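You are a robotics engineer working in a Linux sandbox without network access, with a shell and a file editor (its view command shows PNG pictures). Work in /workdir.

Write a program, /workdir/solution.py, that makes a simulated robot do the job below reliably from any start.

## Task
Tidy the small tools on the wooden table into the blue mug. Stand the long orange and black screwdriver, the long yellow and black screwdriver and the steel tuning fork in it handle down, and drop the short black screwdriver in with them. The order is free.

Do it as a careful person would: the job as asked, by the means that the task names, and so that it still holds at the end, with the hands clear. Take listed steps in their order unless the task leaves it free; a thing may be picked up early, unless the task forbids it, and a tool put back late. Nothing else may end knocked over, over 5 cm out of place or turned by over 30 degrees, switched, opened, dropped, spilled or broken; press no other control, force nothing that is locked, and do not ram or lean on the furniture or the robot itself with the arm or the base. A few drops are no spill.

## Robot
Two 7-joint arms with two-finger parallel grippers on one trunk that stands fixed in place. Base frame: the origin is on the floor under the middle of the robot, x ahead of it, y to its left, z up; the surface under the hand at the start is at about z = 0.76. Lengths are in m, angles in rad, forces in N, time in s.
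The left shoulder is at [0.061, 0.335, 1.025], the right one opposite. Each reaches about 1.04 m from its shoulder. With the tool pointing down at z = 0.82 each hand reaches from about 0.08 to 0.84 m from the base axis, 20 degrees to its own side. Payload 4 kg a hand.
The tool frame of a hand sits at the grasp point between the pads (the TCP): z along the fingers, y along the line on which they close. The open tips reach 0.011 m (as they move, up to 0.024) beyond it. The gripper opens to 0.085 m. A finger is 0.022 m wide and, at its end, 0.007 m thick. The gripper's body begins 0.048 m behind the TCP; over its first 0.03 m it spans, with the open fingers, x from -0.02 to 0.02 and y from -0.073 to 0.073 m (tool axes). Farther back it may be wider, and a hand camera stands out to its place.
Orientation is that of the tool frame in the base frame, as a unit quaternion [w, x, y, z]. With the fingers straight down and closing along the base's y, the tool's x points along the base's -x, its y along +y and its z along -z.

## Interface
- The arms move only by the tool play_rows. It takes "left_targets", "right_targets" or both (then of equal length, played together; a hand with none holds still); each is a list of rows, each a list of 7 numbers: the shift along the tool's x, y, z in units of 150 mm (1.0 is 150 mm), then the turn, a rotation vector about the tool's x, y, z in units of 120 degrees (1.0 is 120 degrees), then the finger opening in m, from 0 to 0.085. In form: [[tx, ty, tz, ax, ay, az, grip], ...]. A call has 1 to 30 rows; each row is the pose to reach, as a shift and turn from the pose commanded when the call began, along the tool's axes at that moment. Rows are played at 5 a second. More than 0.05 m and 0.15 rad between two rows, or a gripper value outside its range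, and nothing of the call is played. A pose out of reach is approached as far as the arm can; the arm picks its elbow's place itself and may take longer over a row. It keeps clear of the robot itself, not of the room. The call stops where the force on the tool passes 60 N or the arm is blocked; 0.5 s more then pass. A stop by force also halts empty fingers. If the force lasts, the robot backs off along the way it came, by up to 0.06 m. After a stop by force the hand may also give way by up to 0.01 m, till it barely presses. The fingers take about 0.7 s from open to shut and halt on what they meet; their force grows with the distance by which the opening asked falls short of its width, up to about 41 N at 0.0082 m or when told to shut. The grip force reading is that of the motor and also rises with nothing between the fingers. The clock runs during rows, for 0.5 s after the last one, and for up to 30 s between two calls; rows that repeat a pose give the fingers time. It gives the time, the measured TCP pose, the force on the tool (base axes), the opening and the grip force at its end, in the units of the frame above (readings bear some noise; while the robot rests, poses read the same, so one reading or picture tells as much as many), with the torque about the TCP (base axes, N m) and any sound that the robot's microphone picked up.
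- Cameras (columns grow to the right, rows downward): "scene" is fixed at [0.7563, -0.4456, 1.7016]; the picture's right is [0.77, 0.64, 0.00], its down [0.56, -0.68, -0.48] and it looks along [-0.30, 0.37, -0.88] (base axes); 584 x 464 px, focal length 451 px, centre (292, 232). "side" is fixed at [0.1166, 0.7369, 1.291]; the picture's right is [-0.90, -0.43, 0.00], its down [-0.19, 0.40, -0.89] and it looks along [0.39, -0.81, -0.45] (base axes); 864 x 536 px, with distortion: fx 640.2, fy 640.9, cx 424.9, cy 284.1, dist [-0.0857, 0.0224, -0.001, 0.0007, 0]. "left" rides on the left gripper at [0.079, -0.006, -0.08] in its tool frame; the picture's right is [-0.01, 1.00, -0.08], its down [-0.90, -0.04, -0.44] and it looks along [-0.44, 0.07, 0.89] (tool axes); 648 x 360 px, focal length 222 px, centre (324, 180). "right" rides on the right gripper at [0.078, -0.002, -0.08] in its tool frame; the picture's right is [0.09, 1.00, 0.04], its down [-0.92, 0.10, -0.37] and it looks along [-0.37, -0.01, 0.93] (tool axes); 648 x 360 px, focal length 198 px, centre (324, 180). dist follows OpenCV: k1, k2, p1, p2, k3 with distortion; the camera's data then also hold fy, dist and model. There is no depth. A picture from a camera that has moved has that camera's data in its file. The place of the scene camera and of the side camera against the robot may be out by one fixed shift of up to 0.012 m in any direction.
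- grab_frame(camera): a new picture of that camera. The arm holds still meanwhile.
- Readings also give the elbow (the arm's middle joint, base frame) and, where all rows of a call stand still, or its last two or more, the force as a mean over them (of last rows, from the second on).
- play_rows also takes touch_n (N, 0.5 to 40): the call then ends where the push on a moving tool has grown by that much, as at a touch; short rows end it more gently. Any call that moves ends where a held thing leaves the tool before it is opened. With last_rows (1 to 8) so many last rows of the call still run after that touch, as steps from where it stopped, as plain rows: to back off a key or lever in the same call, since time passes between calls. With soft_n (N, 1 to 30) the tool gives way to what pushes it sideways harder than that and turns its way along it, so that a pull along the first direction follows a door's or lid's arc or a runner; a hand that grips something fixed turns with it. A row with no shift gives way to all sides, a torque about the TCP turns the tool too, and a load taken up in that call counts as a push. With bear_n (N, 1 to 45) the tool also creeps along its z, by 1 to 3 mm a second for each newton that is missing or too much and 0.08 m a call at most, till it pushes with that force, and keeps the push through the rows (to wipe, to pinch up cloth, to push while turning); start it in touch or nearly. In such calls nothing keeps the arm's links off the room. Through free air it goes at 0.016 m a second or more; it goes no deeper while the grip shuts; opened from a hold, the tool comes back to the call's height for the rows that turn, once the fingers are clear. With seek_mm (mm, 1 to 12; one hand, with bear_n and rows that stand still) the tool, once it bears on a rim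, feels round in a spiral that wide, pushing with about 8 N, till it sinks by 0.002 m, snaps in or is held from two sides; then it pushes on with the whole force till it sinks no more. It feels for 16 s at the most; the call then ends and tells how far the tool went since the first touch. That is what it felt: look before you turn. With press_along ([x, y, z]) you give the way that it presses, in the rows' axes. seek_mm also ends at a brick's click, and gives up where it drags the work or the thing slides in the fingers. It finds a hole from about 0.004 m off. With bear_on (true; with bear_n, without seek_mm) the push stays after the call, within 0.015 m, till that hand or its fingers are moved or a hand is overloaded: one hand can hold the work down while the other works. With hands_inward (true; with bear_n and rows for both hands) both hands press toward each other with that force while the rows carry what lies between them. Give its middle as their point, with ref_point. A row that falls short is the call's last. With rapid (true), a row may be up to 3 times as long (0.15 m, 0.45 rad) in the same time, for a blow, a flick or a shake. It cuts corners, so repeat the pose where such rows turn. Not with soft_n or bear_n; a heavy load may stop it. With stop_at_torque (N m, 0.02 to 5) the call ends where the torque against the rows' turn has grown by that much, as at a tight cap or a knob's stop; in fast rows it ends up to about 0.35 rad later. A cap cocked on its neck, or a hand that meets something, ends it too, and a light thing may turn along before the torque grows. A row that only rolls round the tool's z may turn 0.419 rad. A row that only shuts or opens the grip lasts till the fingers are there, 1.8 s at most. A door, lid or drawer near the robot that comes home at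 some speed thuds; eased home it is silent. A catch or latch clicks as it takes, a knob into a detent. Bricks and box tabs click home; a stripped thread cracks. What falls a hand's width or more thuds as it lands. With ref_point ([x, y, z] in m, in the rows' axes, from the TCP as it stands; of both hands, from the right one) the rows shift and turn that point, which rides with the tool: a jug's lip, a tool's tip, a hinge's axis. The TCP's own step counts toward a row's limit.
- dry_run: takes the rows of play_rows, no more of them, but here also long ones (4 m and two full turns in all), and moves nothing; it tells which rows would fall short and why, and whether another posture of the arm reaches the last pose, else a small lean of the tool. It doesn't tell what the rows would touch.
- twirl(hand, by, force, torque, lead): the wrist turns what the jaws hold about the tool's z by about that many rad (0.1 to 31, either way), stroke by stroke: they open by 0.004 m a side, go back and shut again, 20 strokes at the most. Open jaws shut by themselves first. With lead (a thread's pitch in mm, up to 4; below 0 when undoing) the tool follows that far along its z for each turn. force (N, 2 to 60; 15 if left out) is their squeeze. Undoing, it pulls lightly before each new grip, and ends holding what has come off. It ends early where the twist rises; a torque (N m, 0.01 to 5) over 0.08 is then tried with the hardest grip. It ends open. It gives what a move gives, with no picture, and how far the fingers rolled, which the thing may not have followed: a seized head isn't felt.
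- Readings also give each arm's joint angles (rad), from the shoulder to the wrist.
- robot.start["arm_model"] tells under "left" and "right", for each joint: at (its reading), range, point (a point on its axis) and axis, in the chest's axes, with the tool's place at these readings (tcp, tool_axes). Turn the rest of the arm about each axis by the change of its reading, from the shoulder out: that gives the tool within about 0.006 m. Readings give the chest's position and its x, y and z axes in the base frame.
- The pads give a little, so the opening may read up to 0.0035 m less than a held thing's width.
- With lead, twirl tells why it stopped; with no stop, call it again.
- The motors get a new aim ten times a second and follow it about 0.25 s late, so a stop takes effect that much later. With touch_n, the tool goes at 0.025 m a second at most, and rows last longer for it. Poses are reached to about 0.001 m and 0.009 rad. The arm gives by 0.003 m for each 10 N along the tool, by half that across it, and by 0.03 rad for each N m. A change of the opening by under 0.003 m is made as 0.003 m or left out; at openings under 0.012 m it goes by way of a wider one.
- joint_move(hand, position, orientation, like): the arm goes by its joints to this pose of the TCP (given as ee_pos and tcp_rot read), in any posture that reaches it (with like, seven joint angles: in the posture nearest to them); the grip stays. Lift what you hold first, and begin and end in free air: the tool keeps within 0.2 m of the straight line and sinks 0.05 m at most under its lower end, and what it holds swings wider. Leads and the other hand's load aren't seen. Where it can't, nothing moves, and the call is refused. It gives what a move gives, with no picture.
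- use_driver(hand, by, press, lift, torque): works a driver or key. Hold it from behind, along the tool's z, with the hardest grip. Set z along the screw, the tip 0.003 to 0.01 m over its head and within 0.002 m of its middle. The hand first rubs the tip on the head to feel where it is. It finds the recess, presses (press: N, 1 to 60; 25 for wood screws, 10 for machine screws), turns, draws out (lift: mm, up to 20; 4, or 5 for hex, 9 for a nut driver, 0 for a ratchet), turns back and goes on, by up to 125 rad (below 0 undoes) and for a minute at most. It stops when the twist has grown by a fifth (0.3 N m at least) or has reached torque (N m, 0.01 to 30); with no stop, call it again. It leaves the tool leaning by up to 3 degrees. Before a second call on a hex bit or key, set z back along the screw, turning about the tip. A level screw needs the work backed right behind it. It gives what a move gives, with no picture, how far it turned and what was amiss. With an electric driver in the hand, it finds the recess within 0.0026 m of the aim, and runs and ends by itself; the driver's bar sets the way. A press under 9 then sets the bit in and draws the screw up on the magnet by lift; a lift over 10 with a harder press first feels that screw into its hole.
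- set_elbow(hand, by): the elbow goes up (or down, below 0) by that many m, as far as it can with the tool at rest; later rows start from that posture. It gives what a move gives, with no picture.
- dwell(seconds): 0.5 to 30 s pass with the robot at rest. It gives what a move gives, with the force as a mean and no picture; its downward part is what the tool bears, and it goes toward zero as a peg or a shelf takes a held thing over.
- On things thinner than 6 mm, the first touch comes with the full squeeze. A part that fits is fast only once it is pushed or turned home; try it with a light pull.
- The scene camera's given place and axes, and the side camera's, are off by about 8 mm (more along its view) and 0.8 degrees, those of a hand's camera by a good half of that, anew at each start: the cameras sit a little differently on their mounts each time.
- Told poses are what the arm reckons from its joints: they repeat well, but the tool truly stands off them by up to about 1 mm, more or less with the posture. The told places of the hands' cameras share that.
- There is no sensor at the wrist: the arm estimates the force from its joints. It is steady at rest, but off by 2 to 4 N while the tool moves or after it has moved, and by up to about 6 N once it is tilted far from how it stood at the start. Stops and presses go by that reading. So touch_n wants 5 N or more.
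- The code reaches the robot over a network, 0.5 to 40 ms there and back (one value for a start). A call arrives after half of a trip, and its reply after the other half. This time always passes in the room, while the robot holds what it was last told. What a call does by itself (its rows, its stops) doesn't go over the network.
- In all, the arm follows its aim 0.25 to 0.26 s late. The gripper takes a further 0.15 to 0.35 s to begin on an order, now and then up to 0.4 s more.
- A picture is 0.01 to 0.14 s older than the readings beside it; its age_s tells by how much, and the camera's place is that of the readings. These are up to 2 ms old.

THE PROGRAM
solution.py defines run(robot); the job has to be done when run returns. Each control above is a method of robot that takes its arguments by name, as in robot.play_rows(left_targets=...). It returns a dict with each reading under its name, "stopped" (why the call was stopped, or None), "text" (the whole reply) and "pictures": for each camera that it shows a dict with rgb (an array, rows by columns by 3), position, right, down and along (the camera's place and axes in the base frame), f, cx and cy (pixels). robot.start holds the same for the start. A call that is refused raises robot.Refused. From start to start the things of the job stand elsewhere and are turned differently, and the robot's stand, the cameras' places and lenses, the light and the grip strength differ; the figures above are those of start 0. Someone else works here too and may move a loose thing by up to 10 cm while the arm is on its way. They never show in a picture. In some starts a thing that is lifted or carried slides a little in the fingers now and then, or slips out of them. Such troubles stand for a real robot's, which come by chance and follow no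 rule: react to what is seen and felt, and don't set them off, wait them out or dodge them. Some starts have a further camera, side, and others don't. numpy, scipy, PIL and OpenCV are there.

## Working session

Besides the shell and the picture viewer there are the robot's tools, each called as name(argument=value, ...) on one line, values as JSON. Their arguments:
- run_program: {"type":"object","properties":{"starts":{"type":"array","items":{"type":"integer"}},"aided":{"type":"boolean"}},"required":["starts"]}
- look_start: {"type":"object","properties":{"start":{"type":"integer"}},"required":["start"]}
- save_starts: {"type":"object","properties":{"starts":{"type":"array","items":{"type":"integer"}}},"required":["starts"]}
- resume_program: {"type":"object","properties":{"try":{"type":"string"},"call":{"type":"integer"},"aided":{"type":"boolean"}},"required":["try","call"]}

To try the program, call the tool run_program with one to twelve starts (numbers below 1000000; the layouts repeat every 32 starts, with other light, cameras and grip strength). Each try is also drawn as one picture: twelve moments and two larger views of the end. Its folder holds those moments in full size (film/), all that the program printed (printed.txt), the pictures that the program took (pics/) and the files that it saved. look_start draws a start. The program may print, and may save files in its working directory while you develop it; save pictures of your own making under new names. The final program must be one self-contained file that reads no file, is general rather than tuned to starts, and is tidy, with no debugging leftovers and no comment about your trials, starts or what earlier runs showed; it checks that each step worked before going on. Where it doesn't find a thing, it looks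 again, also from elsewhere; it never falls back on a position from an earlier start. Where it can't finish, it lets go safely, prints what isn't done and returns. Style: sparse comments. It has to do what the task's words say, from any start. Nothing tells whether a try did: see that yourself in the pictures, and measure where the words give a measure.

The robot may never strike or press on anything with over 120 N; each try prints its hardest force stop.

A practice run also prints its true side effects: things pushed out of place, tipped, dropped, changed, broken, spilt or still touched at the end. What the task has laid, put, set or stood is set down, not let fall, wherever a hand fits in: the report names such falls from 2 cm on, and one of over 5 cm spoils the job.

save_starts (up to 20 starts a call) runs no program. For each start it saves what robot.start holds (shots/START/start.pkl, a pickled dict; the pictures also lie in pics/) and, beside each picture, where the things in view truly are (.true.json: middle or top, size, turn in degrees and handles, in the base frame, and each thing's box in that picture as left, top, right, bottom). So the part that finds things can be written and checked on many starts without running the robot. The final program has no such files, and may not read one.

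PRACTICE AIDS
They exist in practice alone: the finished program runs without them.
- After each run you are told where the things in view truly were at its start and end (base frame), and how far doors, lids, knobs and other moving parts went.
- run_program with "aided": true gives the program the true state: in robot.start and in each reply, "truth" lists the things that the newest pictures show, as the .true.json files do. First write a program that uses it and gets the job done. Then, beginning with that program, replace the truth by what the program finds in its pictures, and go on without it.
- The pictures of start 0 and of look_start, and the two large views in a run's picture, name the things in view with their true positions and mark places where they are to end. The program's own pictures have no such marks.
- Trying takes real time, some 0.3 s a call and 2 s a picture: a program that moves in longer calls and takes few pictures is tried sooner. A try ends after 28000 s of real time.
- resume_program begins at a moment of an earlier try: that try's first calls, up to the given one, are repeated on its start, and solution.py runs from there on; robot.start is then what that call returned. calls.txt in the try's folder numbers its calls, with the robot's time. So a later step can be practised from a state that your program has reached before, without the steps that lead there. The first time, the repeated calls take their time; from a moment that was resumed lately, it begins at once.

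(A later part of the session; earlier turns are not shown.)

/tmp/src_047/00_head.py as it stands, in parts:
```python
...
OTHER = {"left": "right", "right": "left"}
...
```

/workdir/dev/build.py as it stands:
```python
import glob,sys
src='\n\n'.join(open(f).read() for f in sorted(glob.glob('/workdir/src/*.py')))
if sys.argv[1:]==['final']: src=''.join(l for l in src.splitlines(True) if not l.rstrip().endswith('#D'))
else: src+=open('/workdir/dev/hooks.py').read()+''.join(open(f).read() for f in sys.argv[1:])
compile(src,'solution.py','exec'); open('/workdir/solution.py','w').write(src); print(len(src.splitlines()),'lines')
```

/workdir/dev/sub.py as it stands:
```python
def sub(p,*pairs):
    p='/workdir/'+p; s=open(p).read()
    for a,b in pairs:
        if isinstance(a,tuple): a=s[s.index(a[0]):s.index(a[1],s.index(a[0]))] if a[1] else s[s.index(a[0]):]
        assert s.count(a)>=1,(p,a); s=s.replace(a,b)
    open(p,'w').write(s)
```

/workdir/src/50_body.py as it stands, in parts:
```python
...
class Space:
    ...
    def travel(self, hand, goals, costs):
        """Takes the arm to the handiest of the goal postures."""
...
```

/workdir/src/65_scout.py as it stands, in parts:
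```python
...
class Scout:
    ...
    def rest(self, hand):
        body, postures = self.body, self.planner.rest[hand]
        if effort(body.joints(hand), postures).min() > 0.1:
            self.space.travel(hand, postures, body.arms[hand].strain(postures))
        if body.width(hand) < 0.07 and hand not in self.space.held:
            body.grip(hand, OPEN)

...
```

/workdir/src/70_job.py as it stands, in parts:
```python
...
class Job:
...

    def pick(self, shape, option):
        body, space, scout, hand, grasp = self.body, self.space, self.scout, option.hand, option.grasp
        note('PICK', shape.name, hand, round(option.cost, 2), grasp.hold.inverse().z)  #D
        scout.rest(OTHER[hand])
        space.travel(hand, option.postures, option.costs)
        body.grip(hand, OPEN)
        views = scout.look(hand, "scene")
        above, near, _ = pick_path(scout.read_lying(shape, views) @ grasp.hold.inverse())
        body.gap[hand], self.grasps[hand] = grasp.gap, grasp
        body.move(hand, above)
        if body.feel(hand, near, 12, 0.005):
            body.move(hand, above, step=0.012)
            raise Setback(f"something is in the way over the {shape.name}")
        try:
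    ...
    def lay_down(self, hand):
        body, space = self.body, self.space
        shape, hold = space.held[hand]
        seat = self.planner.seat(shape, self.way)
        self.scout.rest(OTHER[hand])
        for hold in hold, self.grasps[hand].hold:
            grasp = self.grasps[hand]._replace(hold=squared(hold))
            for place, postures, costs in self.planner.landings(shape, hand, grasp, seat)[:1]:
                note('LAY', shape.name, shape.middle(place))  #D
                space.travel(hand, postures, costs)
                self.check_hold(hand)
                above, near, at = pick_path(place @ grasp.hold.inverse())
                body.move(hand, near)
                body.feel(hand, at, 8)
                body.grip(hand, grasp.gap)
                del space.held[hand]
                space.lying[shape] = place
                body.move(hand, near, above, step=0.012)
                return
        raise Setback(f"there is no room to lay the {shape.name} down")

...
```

```bash
cd /workdir && grep -vE "lying|route|mug q|candidates|leeway" runs/053_start38/log.txt | awk -F'[[ ]' '$2>=122 && $2<=275' | cut -c1-170 | grep -v DETOUR | uniq -f2 | awk '!/no clear way/ || n++<2' | awk '!/PICK/ || m++<3 || m>10'; echo; grep -vE "lying|route|mug q|candidates|leeway|DETOUR" runs/053_start53/log.txt | awk -F'[[ ]' '$2>=208 && $2<=292' | cut -c1-170
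```

```text
[122 243s] SETBACK the orange screwdriver had to be laid down again
[122 243s] STRAIGHTEN tuning fork True
[134 275s]   TRUE mug [-1.  0.  0.] 0 | tuni [ -2 -20  68] 90
[134 275s] #27 standing tuning q 0.65 seen 0.57 d [ 1 -8  0] [-5  0  4] ERR [-4.9  1.3 -1.6] AT [[-1, -3, 22], [-3, -23, 94]]
[137 282s] width 0.0059 [ 0.0009  0.0004 -0.0002] [ 0.0049  0.0125 -0.9999]
[141 289s]   TRUE mug [-1.  0.  0.] 0 | tuni [ -2 -19 184] 91
[141 289s] PUT tuning fork
[152 311s] #29 held tuning q 0.38 seen 0.99 d [ 0  0 -1] [ 0 -1  0] ERR [ 0.  -1.4 -5.9]
[156 314s] #31 held tuning q 0.59 seen 1.00 d [-15   0   4] [0 9 0] ERR [ 1.5  2.4 -1.4]
[159 326s] down [-0.0001 -0.0001 -0.0012] [-1.3, -0.5, 1.1] 0.0059
[159 326s]   TRUE mug [-1.  0.  0.] 0 | tuni [23  3 68] 89
[166 333s]   TRUE mug [-1.  0.  0.] 0 | tuni [-2  2 61] 90
[166 333s] #34 standing tuning q 0.72 seen 0.95 d [ 9 -2 -1] [19 23 90] ERR [-1.8 -9.1  2.4] AT [[3, 3, 20], [-20, 0, 90]]
[166 333s] STRAIGHTEN tuning fork True
[176 359s]   TRUE mug [-1.  0.  0.] 0 | tuni [-2  2 61] 90
[176 359s] #36 standing tuning q 0.78 seen 1.16 d [0 2 0] [ 1  0 -2] ERR [-1.5 -8.4  2.8] AT [[4, 3, 21], [-20, 0, 91]]
[179 368s] width 0.0059 [-0.0002 -0.0004  0.0004] [-0.0018  0.0004 -1.    ]
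[183 374s]   TRUE mug [-1.  0.  0.] 0 | tuni [ -2   0 176] 90
[183 374s] PUT tuning fork
[197 404s] #38 held tuning q 0.54 seen 1.75 d [23  0 -2] [  0 -11   0] ERR [1.  2.  5.4]
[201 407s] #40 held tuning q 0.54 seen 1.61 d [0 0 2] [0 2 0] ERR [ 0.5 -1.5  7.7]
[203 417s] down [-0.0003  0.0002  0.009 ] [-1.2, -3.0, -1.1] 0.0059
[204 418s] down [-0.0002 -0.0002  0.0089] [-1.8, -3.1, -1.0] 0.0059
[204 418s]   TRUE mug [-1.  3. -3.] 3 | tuni [23  2 72] 90
[211 425s]   TRUE mug [-1.  0.  0.] 0 | tuni [-2  4 61] 90
[211 425s] #43 standing tuning q 0.80 seen 0.43 d [-13  15  -6] [  0  37 -16] ERR [11.4  0.5 -0.1] AT [[23, -11, 21], [-13, -4, 86]]
[211 425s] STRAIGHTEN tuning fork True
[223 461s]   TRUE mug [-1.  0.  0.] 0 | tuni [-2  4 61] 90
[223 461s] #45 standing tuning q 0.67 seen 1.19 d [  4 -16   1] [-5 -2 -3] ERR [1.3 4.3 0.6] AT [[23, 3, 21], [-11, 3, 87]]
[226 469s] width 0.0059 [ 0.0005 -0.0004 -0.0007] [ 0.1474 -0.039  -0.9883]
[230 476s]   TRUE mug [-1.  0.  0.] 0 | tuni [ -1   8 178] 98
[230 476s] PUT tuning fork
[244 507s] #47 held tuning q 0.56 seen 1.68 d [24  0  0] [  0 -11   0] ERR [1.  2.5 6.3]
[248 510s] #49 held tuning q 0.53 seen 1.42 d [-10   1   6] [0 5 0] ERR [ 2.9  5.4 11.8]
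[250 519s] down [-0.0004  0.0002  0.0115] [-0.4, -0.5, -0.4] 0.0059
[251 520s] down [-0.0001 -0.      0.0114] [-0.3, -0.4, 0.1] 0.0059
[251 520s]   TRUE mug [-1.  0.  0.] 0 | tuni [18  3 67] 90
[258 527s] #52 standing tuning q 0.63 seen 1.22 d [ 3  1 -8] [ 2  1 88] ERR [1.3 0.7 4. ] AT [[14, 2, 26], [22, 3, 99]]
[258 527s] PICK orange screwdriver right 0.79 [-0.9848  0.     -0.1736]
[258 527s] SETBACK no clear way for the arm
[258 527s] PICK orange screwdriver right 0.79 [-0.9848  0.     -0.1736]
[258 527s] SETBACK no clear way for the arm
[258 527s] PICK orange screwdriver right 0.98 [-0.9397  0.     -0.342 ]
[258 527s] PICK orange screwdriver right 1.96 [-0.9254 -0.1632 -0.342 ]
[258 527s] PICK orange screwdriver left 1.99 [-0.9397  0.     -0.342 ]
[274 576s] width 0.0059

[208 403s] SETBACK the orange screwdriver had to be laid down again
[208 403s] STRAIGHTEN tuning fork True
[216 422s]   TRUE mug [1. 2. 0.] 0 | tuni [ -7 -16  67] 90
[216 422s] #41 standing tuning q 0.71 seen 0.87 d [-3  4  1] [ 4  1 13] ERR [ 0.3  0.  -0.5] AT [[-1, -8, 22], [-8, -22, 94]]
[219 430s] width 0.0061 [ 0.0008 -0.0007  0.001 ] [ 0.1106  0.9596 -0.2588]
[223 436s]   TRUE mug [1. 2. 0.] 0 | tuni [ -6 -15 182] 90
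[223 436s] PUT tuning fork
[234 466s] #43 held tuning q 0.46 seen 0.72 d [11  0  0] [ 0 -6  0] ERR [-6.3 -0.2 -2.2]
[238 470s] #45 held tuning q 0.53 seen 0.62 d [-11   0   1] [0 6 0] ERR [-0.7  0.7 -2.8]
[241 482s] down [ 0.0012 -0.0003 -0.0016] [-1.4, 3.1, 0.0] 0.0061
[241 482s]   TRUE mug [ 6.  3. -1.] 5 | tuni [22  0 69] 91
[248 488s]   TRUE mug [2. 2. 0.] 0 | tuni [-13   2  65] 93
[248 488s] #48 standing tuning q 0.73 seen 0.64 d [6 2 5] [-21  26 -84] ERR [ 0.2 -0.3  0.8] AT [[7, -1, 24], [-22, 3, 92]]
[248 488s] STRAIGHTEN tuning fork True
[263 527s]   TRUE mug [2. 2. 0.] 0 | tuni [-13   2  65] 93
[263 527s] #50 standing tuning q 0.70 seen 0.56 d [-2 -3  3] [-1  1 -8] ERR [ 0.9 -0.9  4.4] AT [[7, -1, 28], [-23, 4, 95]]
[266 536s] width 0.0061 [0.0003 0.0001 0.0006] [ 0.9584  0.1202 -0.2589]
[270 542s]   TRUE mug [2. 2. 0.] 0 | tuni [-15   2 173] 91
[270 542s] PUT tuning fork
[282 566s] #52 held tuning q 0.63 seen 0.69 d [ 0 -1  2] [ 0 -1  0] ERR [ 0.9  0.9 13.6]
[286 568s] #54 held tuning q 0.57 seen 0.66 d [-1  0  0] [0 3 0] ERR [-1.   0.6 13.6]
[288 577s] down [-0.0005 -0.0002  0.0149] [-0.5, -1.0, 1.5] 0.0061
[289 579s] down [ 0.0002 -0.0009  0.0142] [-0.9, -1.0, -0.2] 0.0061
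[289 579s]   TRUE mug [5. 2. 0.] 3 | tuni [21  3 68] 91
```

```bash
cd /workdir && python3 - <<'E'
exec(open('dev/sub.py').read())
sub('src/70_job.py',
('''        scout.rest(OTHER[hand])
        space.travel(hand, option.postures, option.costs)
''','''        self.reach(hand, option.postures, option.costs)
'''),
('''        self.scout.rest(OTHER[hand])
        space.travel(hand, postures, costs)
''','''        self.reach(hand, postures, costs)
'''),
('''    def pick(self, shape, option):''','''    def reach(self, hand, postures, costs):
        """Takes the hand to one of the postures; if it is empty and finds no way, it goes by its rest."""
        for first in [], [hand]:
            try:
                for resting in *first, OTHER[hand]:
                    self.scout.rest(resting)
                return self.space.travel(hand, postures, costs)
            except Setback:
                if first or hand in self.space.held:
                    raise

    def pick(self, shape, option):'''))
E
python3 dev/build.py && cat src/40_room.py | sed -n 1,190p
```

```text
2022 lines
# ---------------------------------------------------------------- the table and what is on it

AREA = ((0.08, 1.14), (-0.62, 0.62))
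SLAB_HEIGHT = 0.018


class Table:
    """The table top; its frame's x points from the robot to the wall."""

    def __init__(self, views):
        self.z = table_height(views)
        grid = plane((0.05, 1.25), (-0.8, 1.0), self.z, 0.005)
        kinds, seen = consensus(views, grid)
        patches, _ = ndimage.label(ndimage.binary_opening((kinds[..., WOOD] > 0.6) & (seen > 0.1), iterations=3))
        if not patches.any():
            raise Setback("the table was not found")
        top = patches == np.bincount(patches[patches > 0]).argmax()
        rise = np.gradient(kinds[..., WOOD], axis=0) * (ndimage.binary_dilation(top, iterations=8) & (seen > 0.1))
        options = []
        for yaw in rad(np.arange(-25, 25, 0.25)):
            depth = grid @ heading(yaw)
            profile, marks = np.histogram(depth, 700, (0, 1.4), weights=rise)
            profile = ndimage.gaussian_filter1d(profile, 2)
            front, back = (profile * (abs(marks[1:] - edge) < 0.05) for edge in np.percentile(depth[top], [0.5, 99.5]))
            options.append((front.max() - back.min(), yaw, marks[front.argmax()], marks[back.argmin()]))
        _, yaw, near, far = max(options)
        self.axes = turns(Z, yaw)[:, :2]
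        right, left = np.percentile(grid[top] @ self.axes[:, 1], [0.3, 99.7])
        self.low, self.high = np.array([near, right]), np.array([far, left + 0.3])

    def inside(self, points):
        """How far the points lie within the table's edges."""
        flat = points @ self.axes
        return np.minimum(flat - self.low, self.high - flat).min(-1)

    def inward(self, points, margin):
        """The shift that takes the points that far from the edges over which a thing could fall."""
        return np.maximum(0, self.low + margin - points @ self.axes) @ self.axes.T


def find_mug(views, table):
    feet = plane(*AREA, table.z, 0.005).reshape(-1, 3)
    feet = feet[table.inside(feet) > 0]
    contrast, seen = 0, 0.5
    for view in views:
        facing = unit(level(view.pose.p - feet))
        across = np.cross(Z, facing)
        wall = [feet + MUG_RADIUS * (np.cos(a) * facing + np.sin(a) * across) + Z * z
                for a in (-0.8, 0, 0.8) for z in (0.015, 0.08)]
        beside = [feet + 0.05 * (Z + across), feet + 0.05 * (Z - across), feet + Z * MUG_HEIGHT, feet + 0.05 * facing]
        uv = view.project(np.array(wall + beside))
        blue, weight = sample(view.kinds[..., BLUE], uv), sample(view.clear, uv).min(0)
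        contrast, seen = contrast + weight * (blue[:6].mean(0) - blue[6:].mean(0)), seen + weight
    fits = [fit_mug(views, feet[i]) for i in peaks(contrast / seen - 0.25, feet, 3, 0.015)]
    return max(fits, key=lambda found: found.quality * min(1, found.seen / 0.3), default=None)


def handle_balls(mug, way):
    bow = np.array([(0.048, 0.078), (0.063, 0.072), (0.072, 0.058), (0.07, 0.041), (0.061, 0.028), (0.047, 0.021)])
    return np.c_[mug + bow @ [way, Z], np.full(len(bow), 0.01)]


def find_handle(views, mug):
    ways = heading(rad(np.arange(0, 360, 4)))
    kinds = consensus(views, np.array([handle_balls(mug, way)[:, :3] for way in ways]))[0]
    rating = (kinds[..., BLUE] - 0.5 * kinds[..., WOOD]).mean(1)
    return ways[ndimage.gaussian_filter1d(rating, 1, mode="wrap").argmax()]


def ball_gaps(points, balls):
    """The distance from each point to the nearest of the balls."""
    gaps = [(cdist(part, balls[:, :3]) - balls[:, 3]).min(1, initial=1.0) for part in batches(points)]
    return np.hstack(gaps).reshape(points.shape[:-1])


def find_tool(shape, views, table, mug, others, slab, hint):
    """Searches the table top for a tool that lies clear of the mug, the others and the slab, or rests on them."""
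    taken = np.vstack([others, MUG.placed(STILL.shifted(mug))])
    # The black slab could be taken for the short screwdriver, and its glossy edge for the fork.
    alike = slab[:0] if shape in LONG else slab
    step = 0.002
    grid = plane(*AREA, table.z, step)
    on_table, near = table.inside(grid) > 0.003, table.inside(grid) > -0.25 * shape.length
    layers, seen = {}, np.zeros(near.shape)
    for thick in set(shape.balls[:, 3] > 0.01):
        place = shape.balls[(shape.balls[:, 3] > 0.01) == thick, 2].mean()
        layers[thick] = np.zeros((*on_table.shape, PLAIN + 1), np.float32)
        layers[thick][near], seen[near] = consensus(views, grid[near] + Z * (shape.rest - shape.droop * place), mug)
        layers[thick][~on_table, BLACK:STEEL + 1] *= 0.25
    main, thin = layers[shape is not FORK], layers[False]
    backing = np.maximum(thin[..., PLAIN], thin[..., WOOD] * (shape is not FORK))
    around = np.where(table.inside(grid) > 0.012, backing, 0.7)
    if shape in LONG:
        dark = thin[..., BLACK] > 0.5
        around[dark] = np.maximum(around[dark], 0.7 * (ball_gaps(grid[dark], slab) < 0.01))
    likely = ((main[..., shape.kinds[0]] > 0.3) & (blur(around, 8) > 0.2))[::2, ::2]
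    seeds, odds = grid[::2, ::2][likely], ramp(seen[::2, ::2][likely], -0.05, 0.3)
    odds *= ball_gaps(seeds, np.vstack([taken, alike])) > 0.002
    if hint is not None:
        odds *= 1 + ramp(norm(level(seeds - hint), axis=1), 0.3, 0.15)
    groups = [(shape.balls[shape.parts == part, 1:3], layers[ball[3] > 0.01][..., kind])
              for part, (ball, kind) in dict(zip(shape.parts, zip(shape.balls, shape.kinds))).items()]
    rim = abs(shape.balls[:, 1]) + 1.2 * shape.balls[:, 3] + 0.009
    groups += [(np.c_[sign * rim, shape.balls[:, 2]][::2], around) for sign in (1, -1)]
    groups += [(np.array([[0, -0.012], [0, shape.length + 0.012]]), around)]
    lead, ways = groups[0][0][:, 1].mean(), heading(rad(np.arange(0, 360, 3)))
    groups = [(spots, blur(rating, 0.7)) for spots, rating in groups]
    pixels, scores = np.float32((seeds - grid[0, 0])[:, None, 1::-1] / step), []
    for way in ways:
        score = np.float32(odds * ramp(table.inside(seeds + way * (shape.length / 2 - lead)), 0, 0.04) ** 0.5)
        for spots, rating in groups:
            offsets = (spots - [0, lead]) @ [np.cross(Z, way), way]
            score *= 0.1 + 0.9 * sample(rating, pixels + np.float32(offsets[:, 1::-1] / step)).mean(1)
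        scores.append(score)
    ways, scores = ways[np.argmax(scores, 0)], np.max(scores, 0)
    middles = seeds + ways * (shape.length / 2 - lead)

    def fits_in(pose):
        centres = shape.placed(pose)[:, :3]
        return (ball_gaps(centres, taken) > 0.002).mean() > 0.8 and ball_gaps(centres[2], alike) > 0.002

    def fitted(guess):
        centres, hidden = shape.placed(guess)[:, :3], screen(mug, others)
        heights = [0, SLAB_HEIGHT] if shape in LONG and (ball_gaps(centres, slab) < 0.01).mean() > 0.3 else [0]
        found = best_of(fit_lying(shape, views, guess.shifted(Z * height), hidden) for height in heights)
        if found.quality < 0.7 and (shape in LONG or ball_gaps(centres, np.vstack([taken, slab])).min() < 0.035):
            return fit_propped(shape, views, found, hidden)
        return found

    guesses = ((shape.lying(middles[i], ways[i], table.z), scores[i])
               for i in peaks(scores, np.c_[middles, 0.03 * ways], 30, 0.02))
    fits = list(itertools.islice(((fitted(guess), score) for guess, score in guesses if fits_in(guess)), 6))
    note('  candidates', shape.name, [(round(f.quality, 2), round(f.seen, 1), round(s, 2), fits_in(f.pose), round(f.pose.z[2] + shape.droop, 2)) for f, s in fits])  #D
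    return max(((found, score) for found, score in fits if fits_in(found.pose)),
               key=lambda pair: pair[0].quality * pair[1] ** 0.1, default=[None])[0]


class Clutter:
    """What else stands on the table: the space over it through which no picture shows bare wood."""

    STEP, HEIGHT = 0.01, 0.17

    def __init__(self, views, table, mug, known):
        base = plane((0.05, 1.2), (-0.75, 0.9), table.z + self.STEP / 2, self.STEP)
        kinds, raised = (consensus(views, base + Z * z, mug)[0] for z in (0, 0.055))
        covered = (kinds[..., WOOD] < 0.35) & (table.inside(base) > 0.012) & (ball_gaps(base, known) > 0.012)
        covered = ndimage.binary_closing(covered & (norm(level(base - mug), axis=2) > 0.075))
        lumps, count = ndimage.label(ndimage.binary_opening(covered, np.ones((3, 3))))
        self.flat, self.tall, self.block = np.zeros((3, *lumps.shape), bool)
        for lump in (lumps == label for label in range(1, count + 1)):
            area = lump.sum() * self.STEP ** 2
            corner = lump & (base @ table.axes[:, 0] > table.high[0] - 0.26) & (base[..., 1] > 0.1)
            if corner.sum() * self.STEP ** 2 > 0.012:
                # Little is seen behind and beyond a box at the wall, so that counts as taken.
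                self.block |= ndimage.binary_erosion(corner, iterations=4).cumsum(0).cumsum(1) > 0
                self.tall |= ndimage.binary_dilation(self.block, iterations=8)
            elif 0.015 < area < 0.06 and kinds[lump, BLACK].mean() > 0.7:
                self.flat |= lump
                continue
            if area > 0.01 or kinds[lump, YELLOW].mean() > 0.15:
                brass = ndimage.binary_dilation(lump, iterations=14) & (raised[..., ORANGE:YELLOW + 1].sum(2) > 0.4)
                self.tall |= ndimage.binary_dilation(lump | brass & (raised[..., WOOD] < 0.2), iterations=4)
        inner = base[ndimage.binary_erosion(self.flat)]
        self.slab = np.c_[inner + 0.003 * Z, np.full(len(inner), self.STEP)]
        self.table, self.cells = table, base[:, :, None] + Z * np.arange(0, self.HEIGHT, self.STEP)[:, None]
        self.wood, self.seen = np.zeros((2, *self.cells[self.tall].shape[:2]))
        self.wood[norm(level(self.cells[self.tall] - mug), axis=2) < 0.06] = 9
        self.carve(views, known)

    def carve(self, views, known):
        cells = self.cells[self.tall]
        self.wood[ball_gaps(cells, known) < 0.012] = 9
        for view in views:
            uv, eye = view.project(cells), view.pose.p
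            landing = eye + (cells - eye) * (eye[2] - self.table.z) / np.maximum(eye[2] - cells[..., 2:], 1e-3)
            bare = sample(cv2.erode(blur(unpack(view.kinds[..., WOOD]), 1), None), uv) ** 2
            self.wood += bare * (self.table.inside(landing) > 0)
            self.seen += sample(view.clear, uv) * (self.table.inside(landing) > 0)
        solid = np.zeros((*self.tall.shape, 45), bool)
        solid[self.tall, :cells.shape[1]] = self.wood < np.clip(0.2 * self.seen, 0.5, 1.1)
        solid[self.block, :cells.shape[1]] = True
        solid[self.flat, :round(SLAB_HEIGHT / self.STEP)] = True
        lumps, _ = ndimage.label(solid)
        solid &= np.isin(lumps, lumps[..., :2]) & (np.bincount(lumps.ravel()) > 30)[lumps]
        solid[0, 0, 0] = True
        self.room = ndimage.distance_transform_edt(~solid, self.STEP)

    def gaps(self, points):
        index = np.moveaxis((points - self.cells[0, 0, 0]) / self.STEP, -1, 0)
        return ndimage.map_coordinates(self.room, index, order=1, mode="nearest") - 0.7 * self.STEP
```

```bash
cd /workdir && python3 - <<'E'
exec(open('dev/sub.py').read())
sub('src/70_job.py',
(('    def reach(','    def pick('),'''    def reach(self, hand, postures, costs):
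        """Takes the hand to one of the postures; an empty hand that finds no way goes by its rest."""
        try:
            self.scout.rest(OTHER[hand])
            self.space.travel(hand, postures, costs)
        except Setback:
            if hand in self.space.held:
                raise
            self.scout.rest(hand)
            self.scout.rest(OTHER[hand])
            self.space.travel(hand, postures, costs)

'''))
E
python3 dev/build.py
```

```text
2023 lines
```

run_program(starts=[407,408,409,410,411,412,413,414,415,456,457,458], aided=true)

```text
start 407: the program ran to its end; ended at 423 s after 224 calls; force stops 0; side effects: none; picture: runs/054_start407/film.png
truly, at the start (base frame, m): cross screwdriver middle [0.45, 0.162, 0.767], turned -130.0 degrees; mug middle [0.564, -0.015, 0.799], turned 84.0 degrees; flat screwdriver middle [0.801, -0.175, 0.767], turned -6.0 degrees; tuning fork middle [0.593, 0.236, 0.754], turned -53.0 degrees; stubby screwdriver middle [0.391, -0.193, 0.768], turned 66.0 degrees; trumpet middle [0.525, 0.562, 0.809], turned -104.0 degrees; kitchen scale tare button middle [0.554, -0.353, 0.77], slid to -0.0 (shut 0.0, open 0.002)
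truly, at the end (base frame, m): cross screwdriver middle [0.556, -0.013, 0.86], turned 150.0 degrees; mug middle [0.564, -0.015, 0.799], turned 84.0 degrees; flat screwdriver middle [0.578, -0.046, 0.865], turned 8.0 degrees; tuning fork middle [0.587, -0.025, 0.819], turned 14.0 degrees; stubby screwdriver middle [0.538, -0.04, 0.81], turned 170.0 degrees; trumpet middle [0.525, 0.562, 0.809], turned -104.0 degrees
truly, parts that move: kitchen scale tare button slides from 0 (shut) to 2 (open) mm: -0 at the start, -0 to -0 on the way, -0 at the end; trumpet third valve slides from 0 (shut) to 15 (open) mm: -0 at the start, -0 to -0 on the way, -0 at the end; trumpet second valve slides from 0 (shut) to 15 (open) mm: -0 at the start, -0 to -0 on the way, -0 at the end; trumpet first valve slides from 0 (shut) to 15 (open) mm: -0 at the start, -0 to -0 on the way, -0 at the end; trumpet case lid turns from 0 (shut) to 92 (open) degrees: -0 at the start, -0 to -0 on the way, -0 at the end

start 408: the program ran to its end; ended at 422 s after 233 calls; force stops 0; side effects: none; picture: runs/054_start408/film.png
truly, at the start (base frame, m): cross screwdriver middle [0.628, 0.108, 0.769], turned 179.0 degrees; mug middle [0.742, 0.216, 0.801], turned -107.0 degrees; flat screwdriver middle [0.821, -0.157, 0.769], turned -121.0 degrees; tuning fork middle [0.383, -0.134, 0.757], turned -2.0 degrees; stubby screwdriver middle [0.689, 0.01, 0.77], turned -8.0 degrees; kitchen scale tare button middle [0.479, -0.336, 0.773], slid to -0.0 (shut 0.0, open 0.002); kitchen scale middle [0.567, -0.285, 0.763], turned -93.0 degrees; trumpet middle [0.452, 0.602, 0.812], turned -84.0 degrees
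truly, at the end (base frame, m): cross screwdriver middle [0.732, 0.252, 0.862], turned -153.0 degrees; mug middle [0.738, 0.222, 0.801], turned -113.0 degrees; flat screwdriver middle [0.765, 0.237, 0.868], turned 46.0 degrees; tuning fork middle [0.763, 0.257, 0.821], turned 49.0 degrees; stubby screwdriver middle [0.73, 0.219, 0.811], turned -127.0 degrees; trumpet middle [0.452, 0.602, 0.812], turned -84.0 degrees; kitchen scale tare button middle [0.479, -0.336, 0.773], slid to -0.0 (shut 0.0, open 0.002)
truly, parts that move: kitchen scale tare button slides from 0 (shut) to 2 (open) mm: -0 at the start, -0 to -0 on the way, -0 at the end; trumpet third valve slides from 0 (shut) to 15 (open) mm: -0 at the start, -0 to -0 on the way, -0 at the end; trumpet second valve slides from 0 (shut) to 15 (open) mm: -0 at the start, -0 to -0 on the way, -0 at the end; trumpet case lid turns from 0 (shut) to 92 (open) degrees: -0 at the start, -0 to -0 on the way, -0 at the end; trumpet first valve slides from 0 (shut) to 15 (open) mm: -0 at the start, -0 to -0 on the way, -0 at the end

start 409: the program ran to its end; ended at 373 s after 215 calls; force stops 0; side effects: none; picture: runs/054_start409/film.png
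truly, at the start (base frame, m): cross screwdriver middle [0.753, 0.126, 0.767], turned -27.0 degrees; mug middle [0.725, -0.054, 0.799], turned 113.0 degrees; flat screwdriver middle [0.826, -0.158, 0.767], turned -83.0 degrees; tuning fork middle [0.363, -0.021, 0.755], turned 33.0 degrees; stubby screwdriver middle [0.545, -0.09, 0.768], turned 43.0 degrees; kitchen scale tare button middle [0.516, -0.394, 0.771], slid to -0.0 (shut 0.0, open 0.002); kitchen scale middle [0.597, -0.333, 0.761], turned -86.0 degrees; trumpet middle [0.43, 0.544, 0.81], turned -78.0 degrees; trumpet second valve middle [0.48, 0.575, 0.775], slid to -0.0 (shut 0.0, open 0.015); trumpet first valve middle [0.475, 0.6, 0.774], slid to -0.0 (shut 0.0, open 0.015); trumpet third valve middle [0.485, 0.551, 0.775], slid to -0.0 (shut 0.0, open 0.015)
truly, at the end (base frame, m): cross screwdriver middle [0.743, -0.053, 0.86], turned 118.0 degrees; mug middle [0.726, -0.054, 0.799], turned 115.0 degrees; flat screwdriver middle [0.737, -0.091, 0.866], turned -28.0 degrees; tuning fork middle [0.757, -0.082, 0.819], turned -29.0 degrees; stubby screwdriver middle [0.709, -0.063, 0.808], turned 166.0 degrees; trumpet middle [0.43, 0.544, 0.81], turned -78.0 degrees; kitchen scale tare button middle [0.516, -0.394, 0.771], slid to -0.0 (shut 0.0, open 0.002)
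truly, parts that move: kitchen scale tare button slides from 0 (shut) to 2 (open) mm: -0 at the start, -0 to -0 on the way, -0 at the end; trumpet second valve slides from 0 (shut) to 15 (open) mm: -0 at the start, -0 to -0 on the way, -0 at the end; trumpet first valve slides from 0 (shut) to 15 (open) mm: -0 at the start, -0 to -0 on the way, -0 at the end; trumpet third valve slides from 0 (shut) to 15 (open) mm: -0 at the start, -0 to -0 on the way, -0 at the end; trumpet case lid turns from 0 (shut) to 92 (open) degrees: -0 at the start, -0 to -0 on the way, -0 at the end

start 410: the program ran to its end; ended at 445 s after 228 calls; force stops 0; side effects: none; picture: runs/054_start410/film.png
truly, at the start (base frame, m): cross screwdriver middle [0.239, 0.216, 0.776], turned -122.0 degrees; mug middle [0.622, 0.097, 0.808], turned -138.0 degrees; flat screwdriver middle [0.777, -0.115, 0.776], turned -56.0 degrees; tuning fork middle [0.433, 0.14, 0.764], turned 132.0 degrees; stubby screwdriver middle [0.271, 0.01, 0.777], turned 167.0 degrees; trumpet middle [0.408, 0.478, 0.819], turned -83.0 degrees; trumpet third valve middle [0.463, 0.48, 0.784], slid to -0.0 (shut 0.0, open 0.015); trumpet second valve middle [0.46, 0.505, 0.784], slid to -0.0 (shut 0.0, open 0.015); trumpet first valve middle [0.457, 0.53, 0.784], slid to -0.0 (shut 0.0, open 0.015); trumpet case lid middle [0.671, 0.617, 0.899], turned to -0.0 degrees (shut 0.0, open 92.0)
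truly, at the end (base frame, m): cross screwdriver middle [0.635, 0.125, 0.869], turned -179.0 degrees; mug middle [0.622, 0.097, 0.808], turned -138.0 degrees; flat screwdriver middle [0.651, 0.094, 0.875], turned 7.0 degrees; tuning fork middle [0.661, 0.116, 0.829], turned 16.0 degrees; stubby screwdriver middle [0.611, 0.102, 0.817], turned -159.0 degrees; trumpet middle [0.408, 0.478, 0.819], turned -83.0 degrees; kitchen scale tare button middle [0.388, -0.351, 0.78], slid to -0.0 (shut 0.0, open 0.002); trumpet third valve middle [0.463, 0.48, 0.784], slid to -0.0 (shut 0.0, open 0.015); trumpet second valve middle [0.46, 0.505, 0.784], slid to -0.0 (shut 0.0, open 0.015); kitchen scale middle [0.473, -0.295, 0.77], turned -89.0 degrees
truly, parts that move: trumpet third valve slides from 0 (shut) to 15 (open) mm: -0 at the start, -0 to -0 on the way, -0 at the end; trumpet second valve slides from 0 (shut) to 15 (open) mm: -0 at the start, -0 to -0 on the way, -0 at the end; trumpet first valve slides from 0 (shut) to 15 (open) mm: -0 at the start, -0 to -0 on the way, -0 at the end; trumpet case lid turns from 0 (shut) to 92 (open) degrees: -0 at the start, -0 to -0 on the way, -0 at the end; kitchen scale tare button slides from 0 (shut) to 2 (open) mm: -0 at the start, -0 to -0 on the way, -0 at the end

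start 411: the program ran to its end; ended at 52 s after 18 calls; force stops 0; side effects: none; picture: runs/054_start411/film.png
truly, at the start (base frame, m): cross screwdriver middle [0.408, 0.026, 0.769], turned 86.0 degrees; mug middle [0.569, -0.045, 0.801], turned -158.0 degrees; flat screwdriver middle [0.707, -0.023, 0.769], turned 96.0 degrees; tuning fork middle [0.459, -0.045, 0.757], turned -94.0 degrees; stubby screwdriver middle [0.292, -0.062, 0.77], turned 14.0 degrees; kitchen scale middle [0.412, -0.243, 0.763], turned -93.0 degrees; kitchen scale tare button middle [0.323, -0.294, 0.773], slid to -0.0 (shut 0.0, open 0.002)
truly, at the end (base frame, m): cross screwdriver middle [0.408, 0.026, 0.769], turned 86.0 degrees; mug middle [0.569, -0.045, 0.801], turned -158.0 degrees; flat screwdriver middle [0.707, -0.023, 0.769], turned 96.0 degrees; tuning fork middle [0.459, -0.045, 0.757], turned -94.0 degrees; stubby screwdriver middle [0.292, -0.062, 0.77], turned 14.0 degrees; kitchen scale middle [0.412, -0.243, 0.763], turned -93.0 degrees; kitchen scale tare button middle [0.323, -0.294, 0.773], slid to -0.0 (shut 0.0, open 0.002); trumpet middle [0.469, 0.549, 0.812], turned -115.0 degrees
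truly, parts that move: kitchen scale tare button slides from 0 (shut) to 2 (open) mm: -0 at the start, -0 to -0 on the way, -0 at the end; trumpet third valve slides from 0 (shut) to 15 (open) mm: -0 at the start, -0 to -0 on the way, -0 at the end; trumpet second valve slides from 0 (shut) to 15 (open) mm: -0 at the start, -0 to -0 on the way, -0 at the end; trumpet first valve slides from 0 (shut) to 15 (open) mm: -0 at the start, -0 to -0 on the way, -0 at the end; trumpet case lid turns from 0 (shut) to 92 (open) degrees: -0 at the start, -0 to -0 on the way, -0 at the end
Not done: the tuning fork is not down in the mug (no clear way for the arm).
Not done: the orange screwdriver is not down in the mug (no clear way for the arm).
Not done: the yellow screwdriver is not down in the mug (no clear way for the arm).
Not done: the short screwdriver is not down in the mug (no clear way for the arm).

start 412: the program ran to its end; ended at 375 s after 203 calls; force stops 0; side effects: none; picture: runs/054_start412/film.png
truly, at the start (base frame, m): cross screwdriver middle [0.535, 0.176, 0.78], turned -92.0 degrees; mug middle [0.756, 0.096, 0.813], turned 77.0 degrees; flat screwdriver middle [0.64, -0.221, 0.781], turned -68.0 degrees; tuning fork middle [0.329, 0.154, 0.768], turned -143.0 degrees; stubby screwdriver middle [0.244, -0.059, 0.782], turned 100.0 degrees; kitchen scale middle [0.401, -0.158, 0.774], turned -95.0 degrees; kitchen scale tare button middle [0.311, -0.205, 0.784], slid to -0.0 (shut 0.0, open 0.002); trumpet middle [0.463, 0.561, 0.823], turned -125.0 degrees
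truly, at the end (base frame, m): cross screwdriver middle [0.75, 0.1, 0.874], turned 164.0 degrees; mug middle [0.756, 0.099, 0.813], turned 76.0 degrees; flat screwdriver middle [0.768, 0.068, 0.879], turned 5.0 degrees; tuning fork middle [0.778, 0.089, 0.833], turned 12.0 degrees; stubby screwdriver middle [0.729, 0.074, 0.82], turned -156.0 degrees; trumpet middle [0.463, 0.561, 0.823], turned -125.0 degrees; kitchen scale tare button middle [0.311, -0.205, 0.784], slid to -0.0 (shut 0.0, open 0.002); kitchen scale middle [0.401, -0.158, 0.774], turned -95.0 degrees; trumpet third valve middle [0.505, 0.526, 0.789], slid to -0.0 (shut 0.0, open 0.015)
truly, parts that move: kitchen scale tare button slides from 0 (shut) to 2 (open) mm: -0 at the start, -0 to -0 on the way, -0 at the end; trumpet third valve slides from 0 (shut) to 15 (open) mm: -0 at the start, -0 to -0 on the way, -0 at the end; trumpet second valve slides from 0 (shut) to 15 (open) mm: -0 at the start, -0 to -0 on the way, -0 at the end; trumpet first valve slides from 0 (shut) to 15 (open) mm: -0 at the start, -0 to -0 on the way, -0 at the end; trumpet case lid turns from 0 (shut) to 92 (open) degrees: -0 at the start, -0 to -0 on the way, -0 at the end

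start 413: the program ran to its end; ended at 407 s after 214 calls; force stops 0; side effects: none; picture: runs/054_start413/film.png
truly, at the start (base frame, m): cross screwdriver middle [0.431, 0.287, 0.784], turned -153.0 degrees; mug middle [0.841, 0.192, 0.816], turned -41.0 degrees; flat screwdriver middle [0.826, -0.12, 0.784], turned 64.0 degrees; tuning fork middle [0.668, 0.159, 0.772], turned 31.0 degrees; stubby screwdriver middle [0.367, -0.223, 0.785], turned 1.0 degrees; kitchen scale tare button middle [0.477, -0.265, 0.788], slid to -0.0 (shut 0.0, open 0.002); kitchen scale middle [0.569, -0.22, 0.778], turned -96.0 degrees
truly, at the end (base frame, m): cross screwdriver middle [0.821, 0.222, 0.877], turned 178.0 degrees; mug middle [0.839, 0.193, 0.816], turned -43.0 degrees; flat screwdriver middle [0.847, 0.196, 0.883], turned 23.0 degrees; tuning fork middle [0.851, 0.216, 0.836], turned 12.0 degrees; stubby screwdriver middle [0.803, 0.198, 0.823], turned 156.0 degrees; kitchen scale tare button middle [0.477, -0.265, 0.788], slid to -0.0 (shut 0.0, open 0.002); trumpet middle [0.516, 0.657, 0.827], turned -109.0 degrees
truly, parts that move: kitchen scale tare button slides from 0 (shut) to 2 (open) mm: -0 at the start, -0 to -0 on the way, -0 at the end; trumpet case lid turns from 0 (shut) to 92 (open) degrees: -0 at the start, -0 to -0 on the way, -0 at the end; trumpet second valve slides from 0 (shut) to 15 (open) mm: -0 at the start, -0 to -0 on the way, -0 at the end

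start 414: the program ran to its end; ended at 439 s after 263 calls; force stops 0; side effects: none; picture: runs/054_start414/film.png
truly, at the start (base frame, m): cross screwdriver middle [0.751, 0.247, 0.778], turned 19.0 degrees; mug middle [0.787, 0.105, 0.81], turned 64.0 degrees; flat screwdriver middle [0.871, -0.197, 0.778], turned 72.0 degrees; tuning fork middle [0.673, -0.013, 0.766], turned 77.0 degrees; stubby screwdriver middle [0.34, -0.128, 0.779], turned -92.0 degrees; kitchen scale tare button middle [0.493, -0.268, 0.782], slid to -0.0 (shut 0.0, open 0.002)
truly, at the end (base frame, m): cross screwdriver middle [0.771, 0.104, 0.871], turned -175.0 degrees; mug middle [0.787, 0.104, 0.81], turned 64.0 degrees; flat screwdriver middle [0.808, 0.084, 0.874], turned 26.0 degrees; tuning fork middle [0.803, 0.1, 0.83], turned 25.0 degrees; stubby screwdriver middle [0.758, 0.076, 0.82], turned 178.0 degrees; trumpet middle [0.477, 0.632, 0.821], turned -100.0 degrees; kitchen scale tare button middle [0.493, -0.268, 0.782], slid to -0.0 (shut 0.0, open 0.002)
truly, parts that move: kitchen scale tare button slides from 0 (shut) to 2 (open) mm: -0 at the start, -0 to -0 on the way, -0 at the end; trumpet third valve slides from 0 (shut) to 15 (open) mm: -0 at the start, -0 to -0 on the way, -0 at the end; trumpet second valve slides from 0 (shut) to 15 (open) mm: -0 at the start, -0 to -0 on the way, -0 at the end; trumpet first valve slides from 0 (shut) to 15 (open) mm: -0 at the start, -0 to -0 on the way, -0 at the end; trumpet case lid turns from 0 (shut) to 92 (open) degrees: -0 at the start, -0 to -0 on the way, -0 at the end

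start 415: the program ran to its end; ended at 395 s after 220 calls; force stops 0; side effects: none; picture: runs/054_start415/film.png
truly, at the start (base frame, m): cross screwdriver middle [0.799, -0.299, 0.772], turned 169.0 degrees; mug middle [0.705, 0.01, 0.804], turned 106.0 degrees; flat screwdriver middle [0.423, 0.284, 0.772], turned 9.0 degrees; tuning fork middle [0.584, 0.015, 0.76], turned -102.0 degrees; stubby screwdriver middle [0.604, -0.182, 0.773], turned 167.0 degrees; kitchen scale tare button middle [0.44, -0.388, 0.776], slid to -0.0 (shut 0.0, open 0.002)
truly, at the end (base frame, m): cross screwdriver middle [0.712, 0.013, 0.865], turned -180.0 degrees; mug middle [0.706, 0.014, 0.804], turned 106.0 degrees; flat screwdriver middle [0.724, -0.021, 0.871], turned -5.0 degrees; tuning fork middle [0.738, -0.001, 0.825], turned 5.0 degrees; stubby screwdriver middle [0.686, -0.004, 0.812], turned 158.0 degrees; trumpet middle [0.437, 0.572, 0.815], turned -106.0 degrees; kitchen scale tare button middle [0.44, -0.388, 0.776], slid to -0.0 (shut 0.0, open 0.002); kitchen scale middle [0.522, -0.327, 0.766], turned -86.0 degrees
truly, parts that move: kitchen scale tare button slides from 0 (shut) to 2 (open) mm: -0 at the start, -0 to -0 on the way, -0 at the end; trumpet third valve slides from 0 (shut) to 15 (open) mm: -0 at the start, -0 to -0 on the way, -0 at the end; trumpet second valve slides from 0 (shut) to 15 (open) mm: -0 at the start, -0 to -0 on the way, -0 at the end; trumpet first valve slides from 0 (shut) to 15 (open) mm: -0 at the start, -0 to -0 on the way, -0 at the end; trumpet case lid turns from 0 (shut) to 92 (open) degrees: -0 at the start, -0 to -0 on the way, -0 at the end

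start 456: the program ran to its end; ended at 370 s after 201 calls; force stops 0; side effects: none; picture: runs/054_start456/film.png
truly, at the start (base frame, m): cross screwdriver middle [0.474, 0.234, 0.776], turned 29.0 degrees; mug middle [0.792, 0.15, 0.808], turned 45.0 degrees; flat screwdriver middle [0.788, -0.176, 0.776], turned 95.0 degrees; tuning fork middle [0.368, 0.023, 0.764], turned -8.0 degrees; stubby screwdriver middle [0.524, -0.073, 0.777], turned 146.0 degrees; kitchen scale tare button middle [0.359, -0.212, 0.78], slid to -0.0 (shut 0.0, open 0.002); kitchen scale middle [0.456, -0.242, 0.77], turned -140.0 degrees; trumpet middle [0.535, 0.576, 0.819], turned -92.0 degrees
truly, at the end (base frame, m): cross screwdriver middle [0.771, 0.155, 0.869], turned -171.0 degrees; mug middle [0.792, 0.151, 0.808], turned 44.0 degrees; flat screwdriver middle [0.801, 0.133, 0.874], turned 29.0 degrees; tuning fork middle [0.802, 0.153, 0.829], turned 21.0 degrees; stubby screwdriver middle [0.757, 0.126, 0.824], turned -169.0 degrees; kitchen scale tare button middle [0.359, -0.212, 0.78], slid to -0.0 (shut 0.0, open 0.002); trumpet middle [0.535, 0.576, 0.819], turned -92.0 degrees; kitchen scale middle [0.456, -0.242, 0.77], turned -140.0 degrees
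truly, parts that move: kitchen scale tare button slides from 0 (shut) to 2 (open) mm: -0 at the start, -0 to -0 on the way, -0 at the end; trumpet third valve slides from 0 (shut) to 15 (open) mm: -0 at the start, -0 to -0 on the way, -0 at the end; trumpet second valve slides from 0 (shut) to 15 (open) mm: -0 at the start, -0 to -0 on the way, -0 at the end; trumpet first valve slides from 0 (shut) to 15 (open) mm: -0 at the start, -0 to -0 on the way, -0 at the end; trumpet case lid turns from 0 (shut) to 92 (open) degrees: -0 at the start, -0 to -0 on the way, -0 at the end

start 457: the program ran to its end; ended at 458 s after 260 calls; force stops 0; side effects: none; picture: runs/054_start457/film.png
truly, at the start (base frame, m): cross screwdriver middle [0.614, 0.282, 0.776], turned -142.0 degrees; mug middle [0.519, 0.095, 0.808], turned 156.0 degrees; flat screwdriver middle [0.747, -0.248, 0.776], turned 64.0 degrees; tuning fork middle [0.417, 0.239, 0.764], turned 47.0 degrees; stubby screwdriver middle [0.48, -0.019, 0.777], turned -171.0 degrees; trumpet middle [0.463, 0.617, 0.819], turned -89.0 degrees; kitchen scale middle [0.517, -0.189, 0.77], turned -81.0 degrees; kitchen scale tare button middle [0.441, -0.257, 0.78], slid to -0.0 (shut 0.0, open 0.002); trumpet third valve middle [0.519, 0.613, 0.784], slid to -0.0 (shut 0.0, open 0.015)
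truly, at the end (base frame, m): cross screwdriver middle [0.517, 0.09, 0.869], turned -120.0 degrees; mug middle [0.519, 0.095, 0.808], turned 157.0 degrees; flat screwdriver middle [0.552, 0.103, 0.874], turned 86.0 degrees; tuning fork middle [0.534, 0.115, 0.828], turned 90.0 degrees; stubby screwdriver middle [0.537, 0.065, 0.822], turned -99.0 degrees; trumpet middle [0.463, 0.617, 0.819], turned -89.0 degrees; kitchen scale tare button middle [0.441, -0.257, 0.78], slid to -0.0 (shut 0.0, open 0.002)
truly, parts that move: kitchen scale tare button slides from 0 (shut) to 2 (open) mm: -0 at the start, -0 to -0 on the way, -0 at the end; trumpet third valve slides from 0 (shut) to 15 (open) mm: -0 at the start, -0 to -0 on the way, -0 at the end; trumpet second valve slides from 0 (shut) to 15 (open) mm: -0 at the start, -0 to -0 on the way, -0 at the end

start 458: the program ran to its end; ended at 429 s after 224 calls; force stops 0; side effects: none; picture: runs/054_start458/film.png
truly, at the start (base frame, m): cross screwdriver middle [0.398, 0.163, 0.768], turned 7.0 degrees; mug middle [0.704, 0.05, 0.8], turned 56.0 degrees; flat screwdriver middle [0.806, -0.079, 0.768], turned 88.0 degrees; tuning fork middle [0.284, -0.078, 0.756], turned -37.0 degrees; stubby screwdriver middle [0.306, 0.023, 0.769], turned 159.0 degrees; kitchen scale tare button middle [0.379, -0.306, 0.772], slid to -0.0 (shut 0.0, open 0.002); kitchen scale middle [0.468, -0.257, 0.762], turned -94.0 degrees
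truly, at the end (base frame, m): cross screwdriver middle [0.691, 0.053, 0.861], turned 178.0 degrees; mug middle [0.704, 0.05, 0.8], turned 54.0 degrees; flat screwdriver middle [0.711, 0.022, 0.866], turned 7.0 degrees; tuning fork middle [0.719, 0.042, 0.82], turned 15.0 degrees; stubby screwdriver middle [0.67, 0.03, 0.817], turned 159.0 degrees; kitchen scale tare button middle [0.379, -0.306, 0.772], slid to -0.0 (shut 0.0, open 0.002); trumpet middle [0.505, 0.589, 0.811], turned -89.0 degrees; kitchen scale middle [0.468, -0.257, 0.762], turned -94.0 degrees
truly, parts that move: kitchen scale tare button slides from 0 (shut) to 2 (open) mm: -0 at the start, -0 to -0 on the way, -0 at the end; trumpet third valve slides from 0 (shut) to 15 (open) mm: -0 at the start, -0 to -0 on the way, -0 at the end; trumpet second valve slides from 0 (shut) to 15 (open) mm: -0 at the start, -0 to -0 on the way, -0 at the end; trumpet case lid turns from 0 (shut) to 92 (open) degrees: -0 at the start, -0 to -0 on the way, -0 at the end
```

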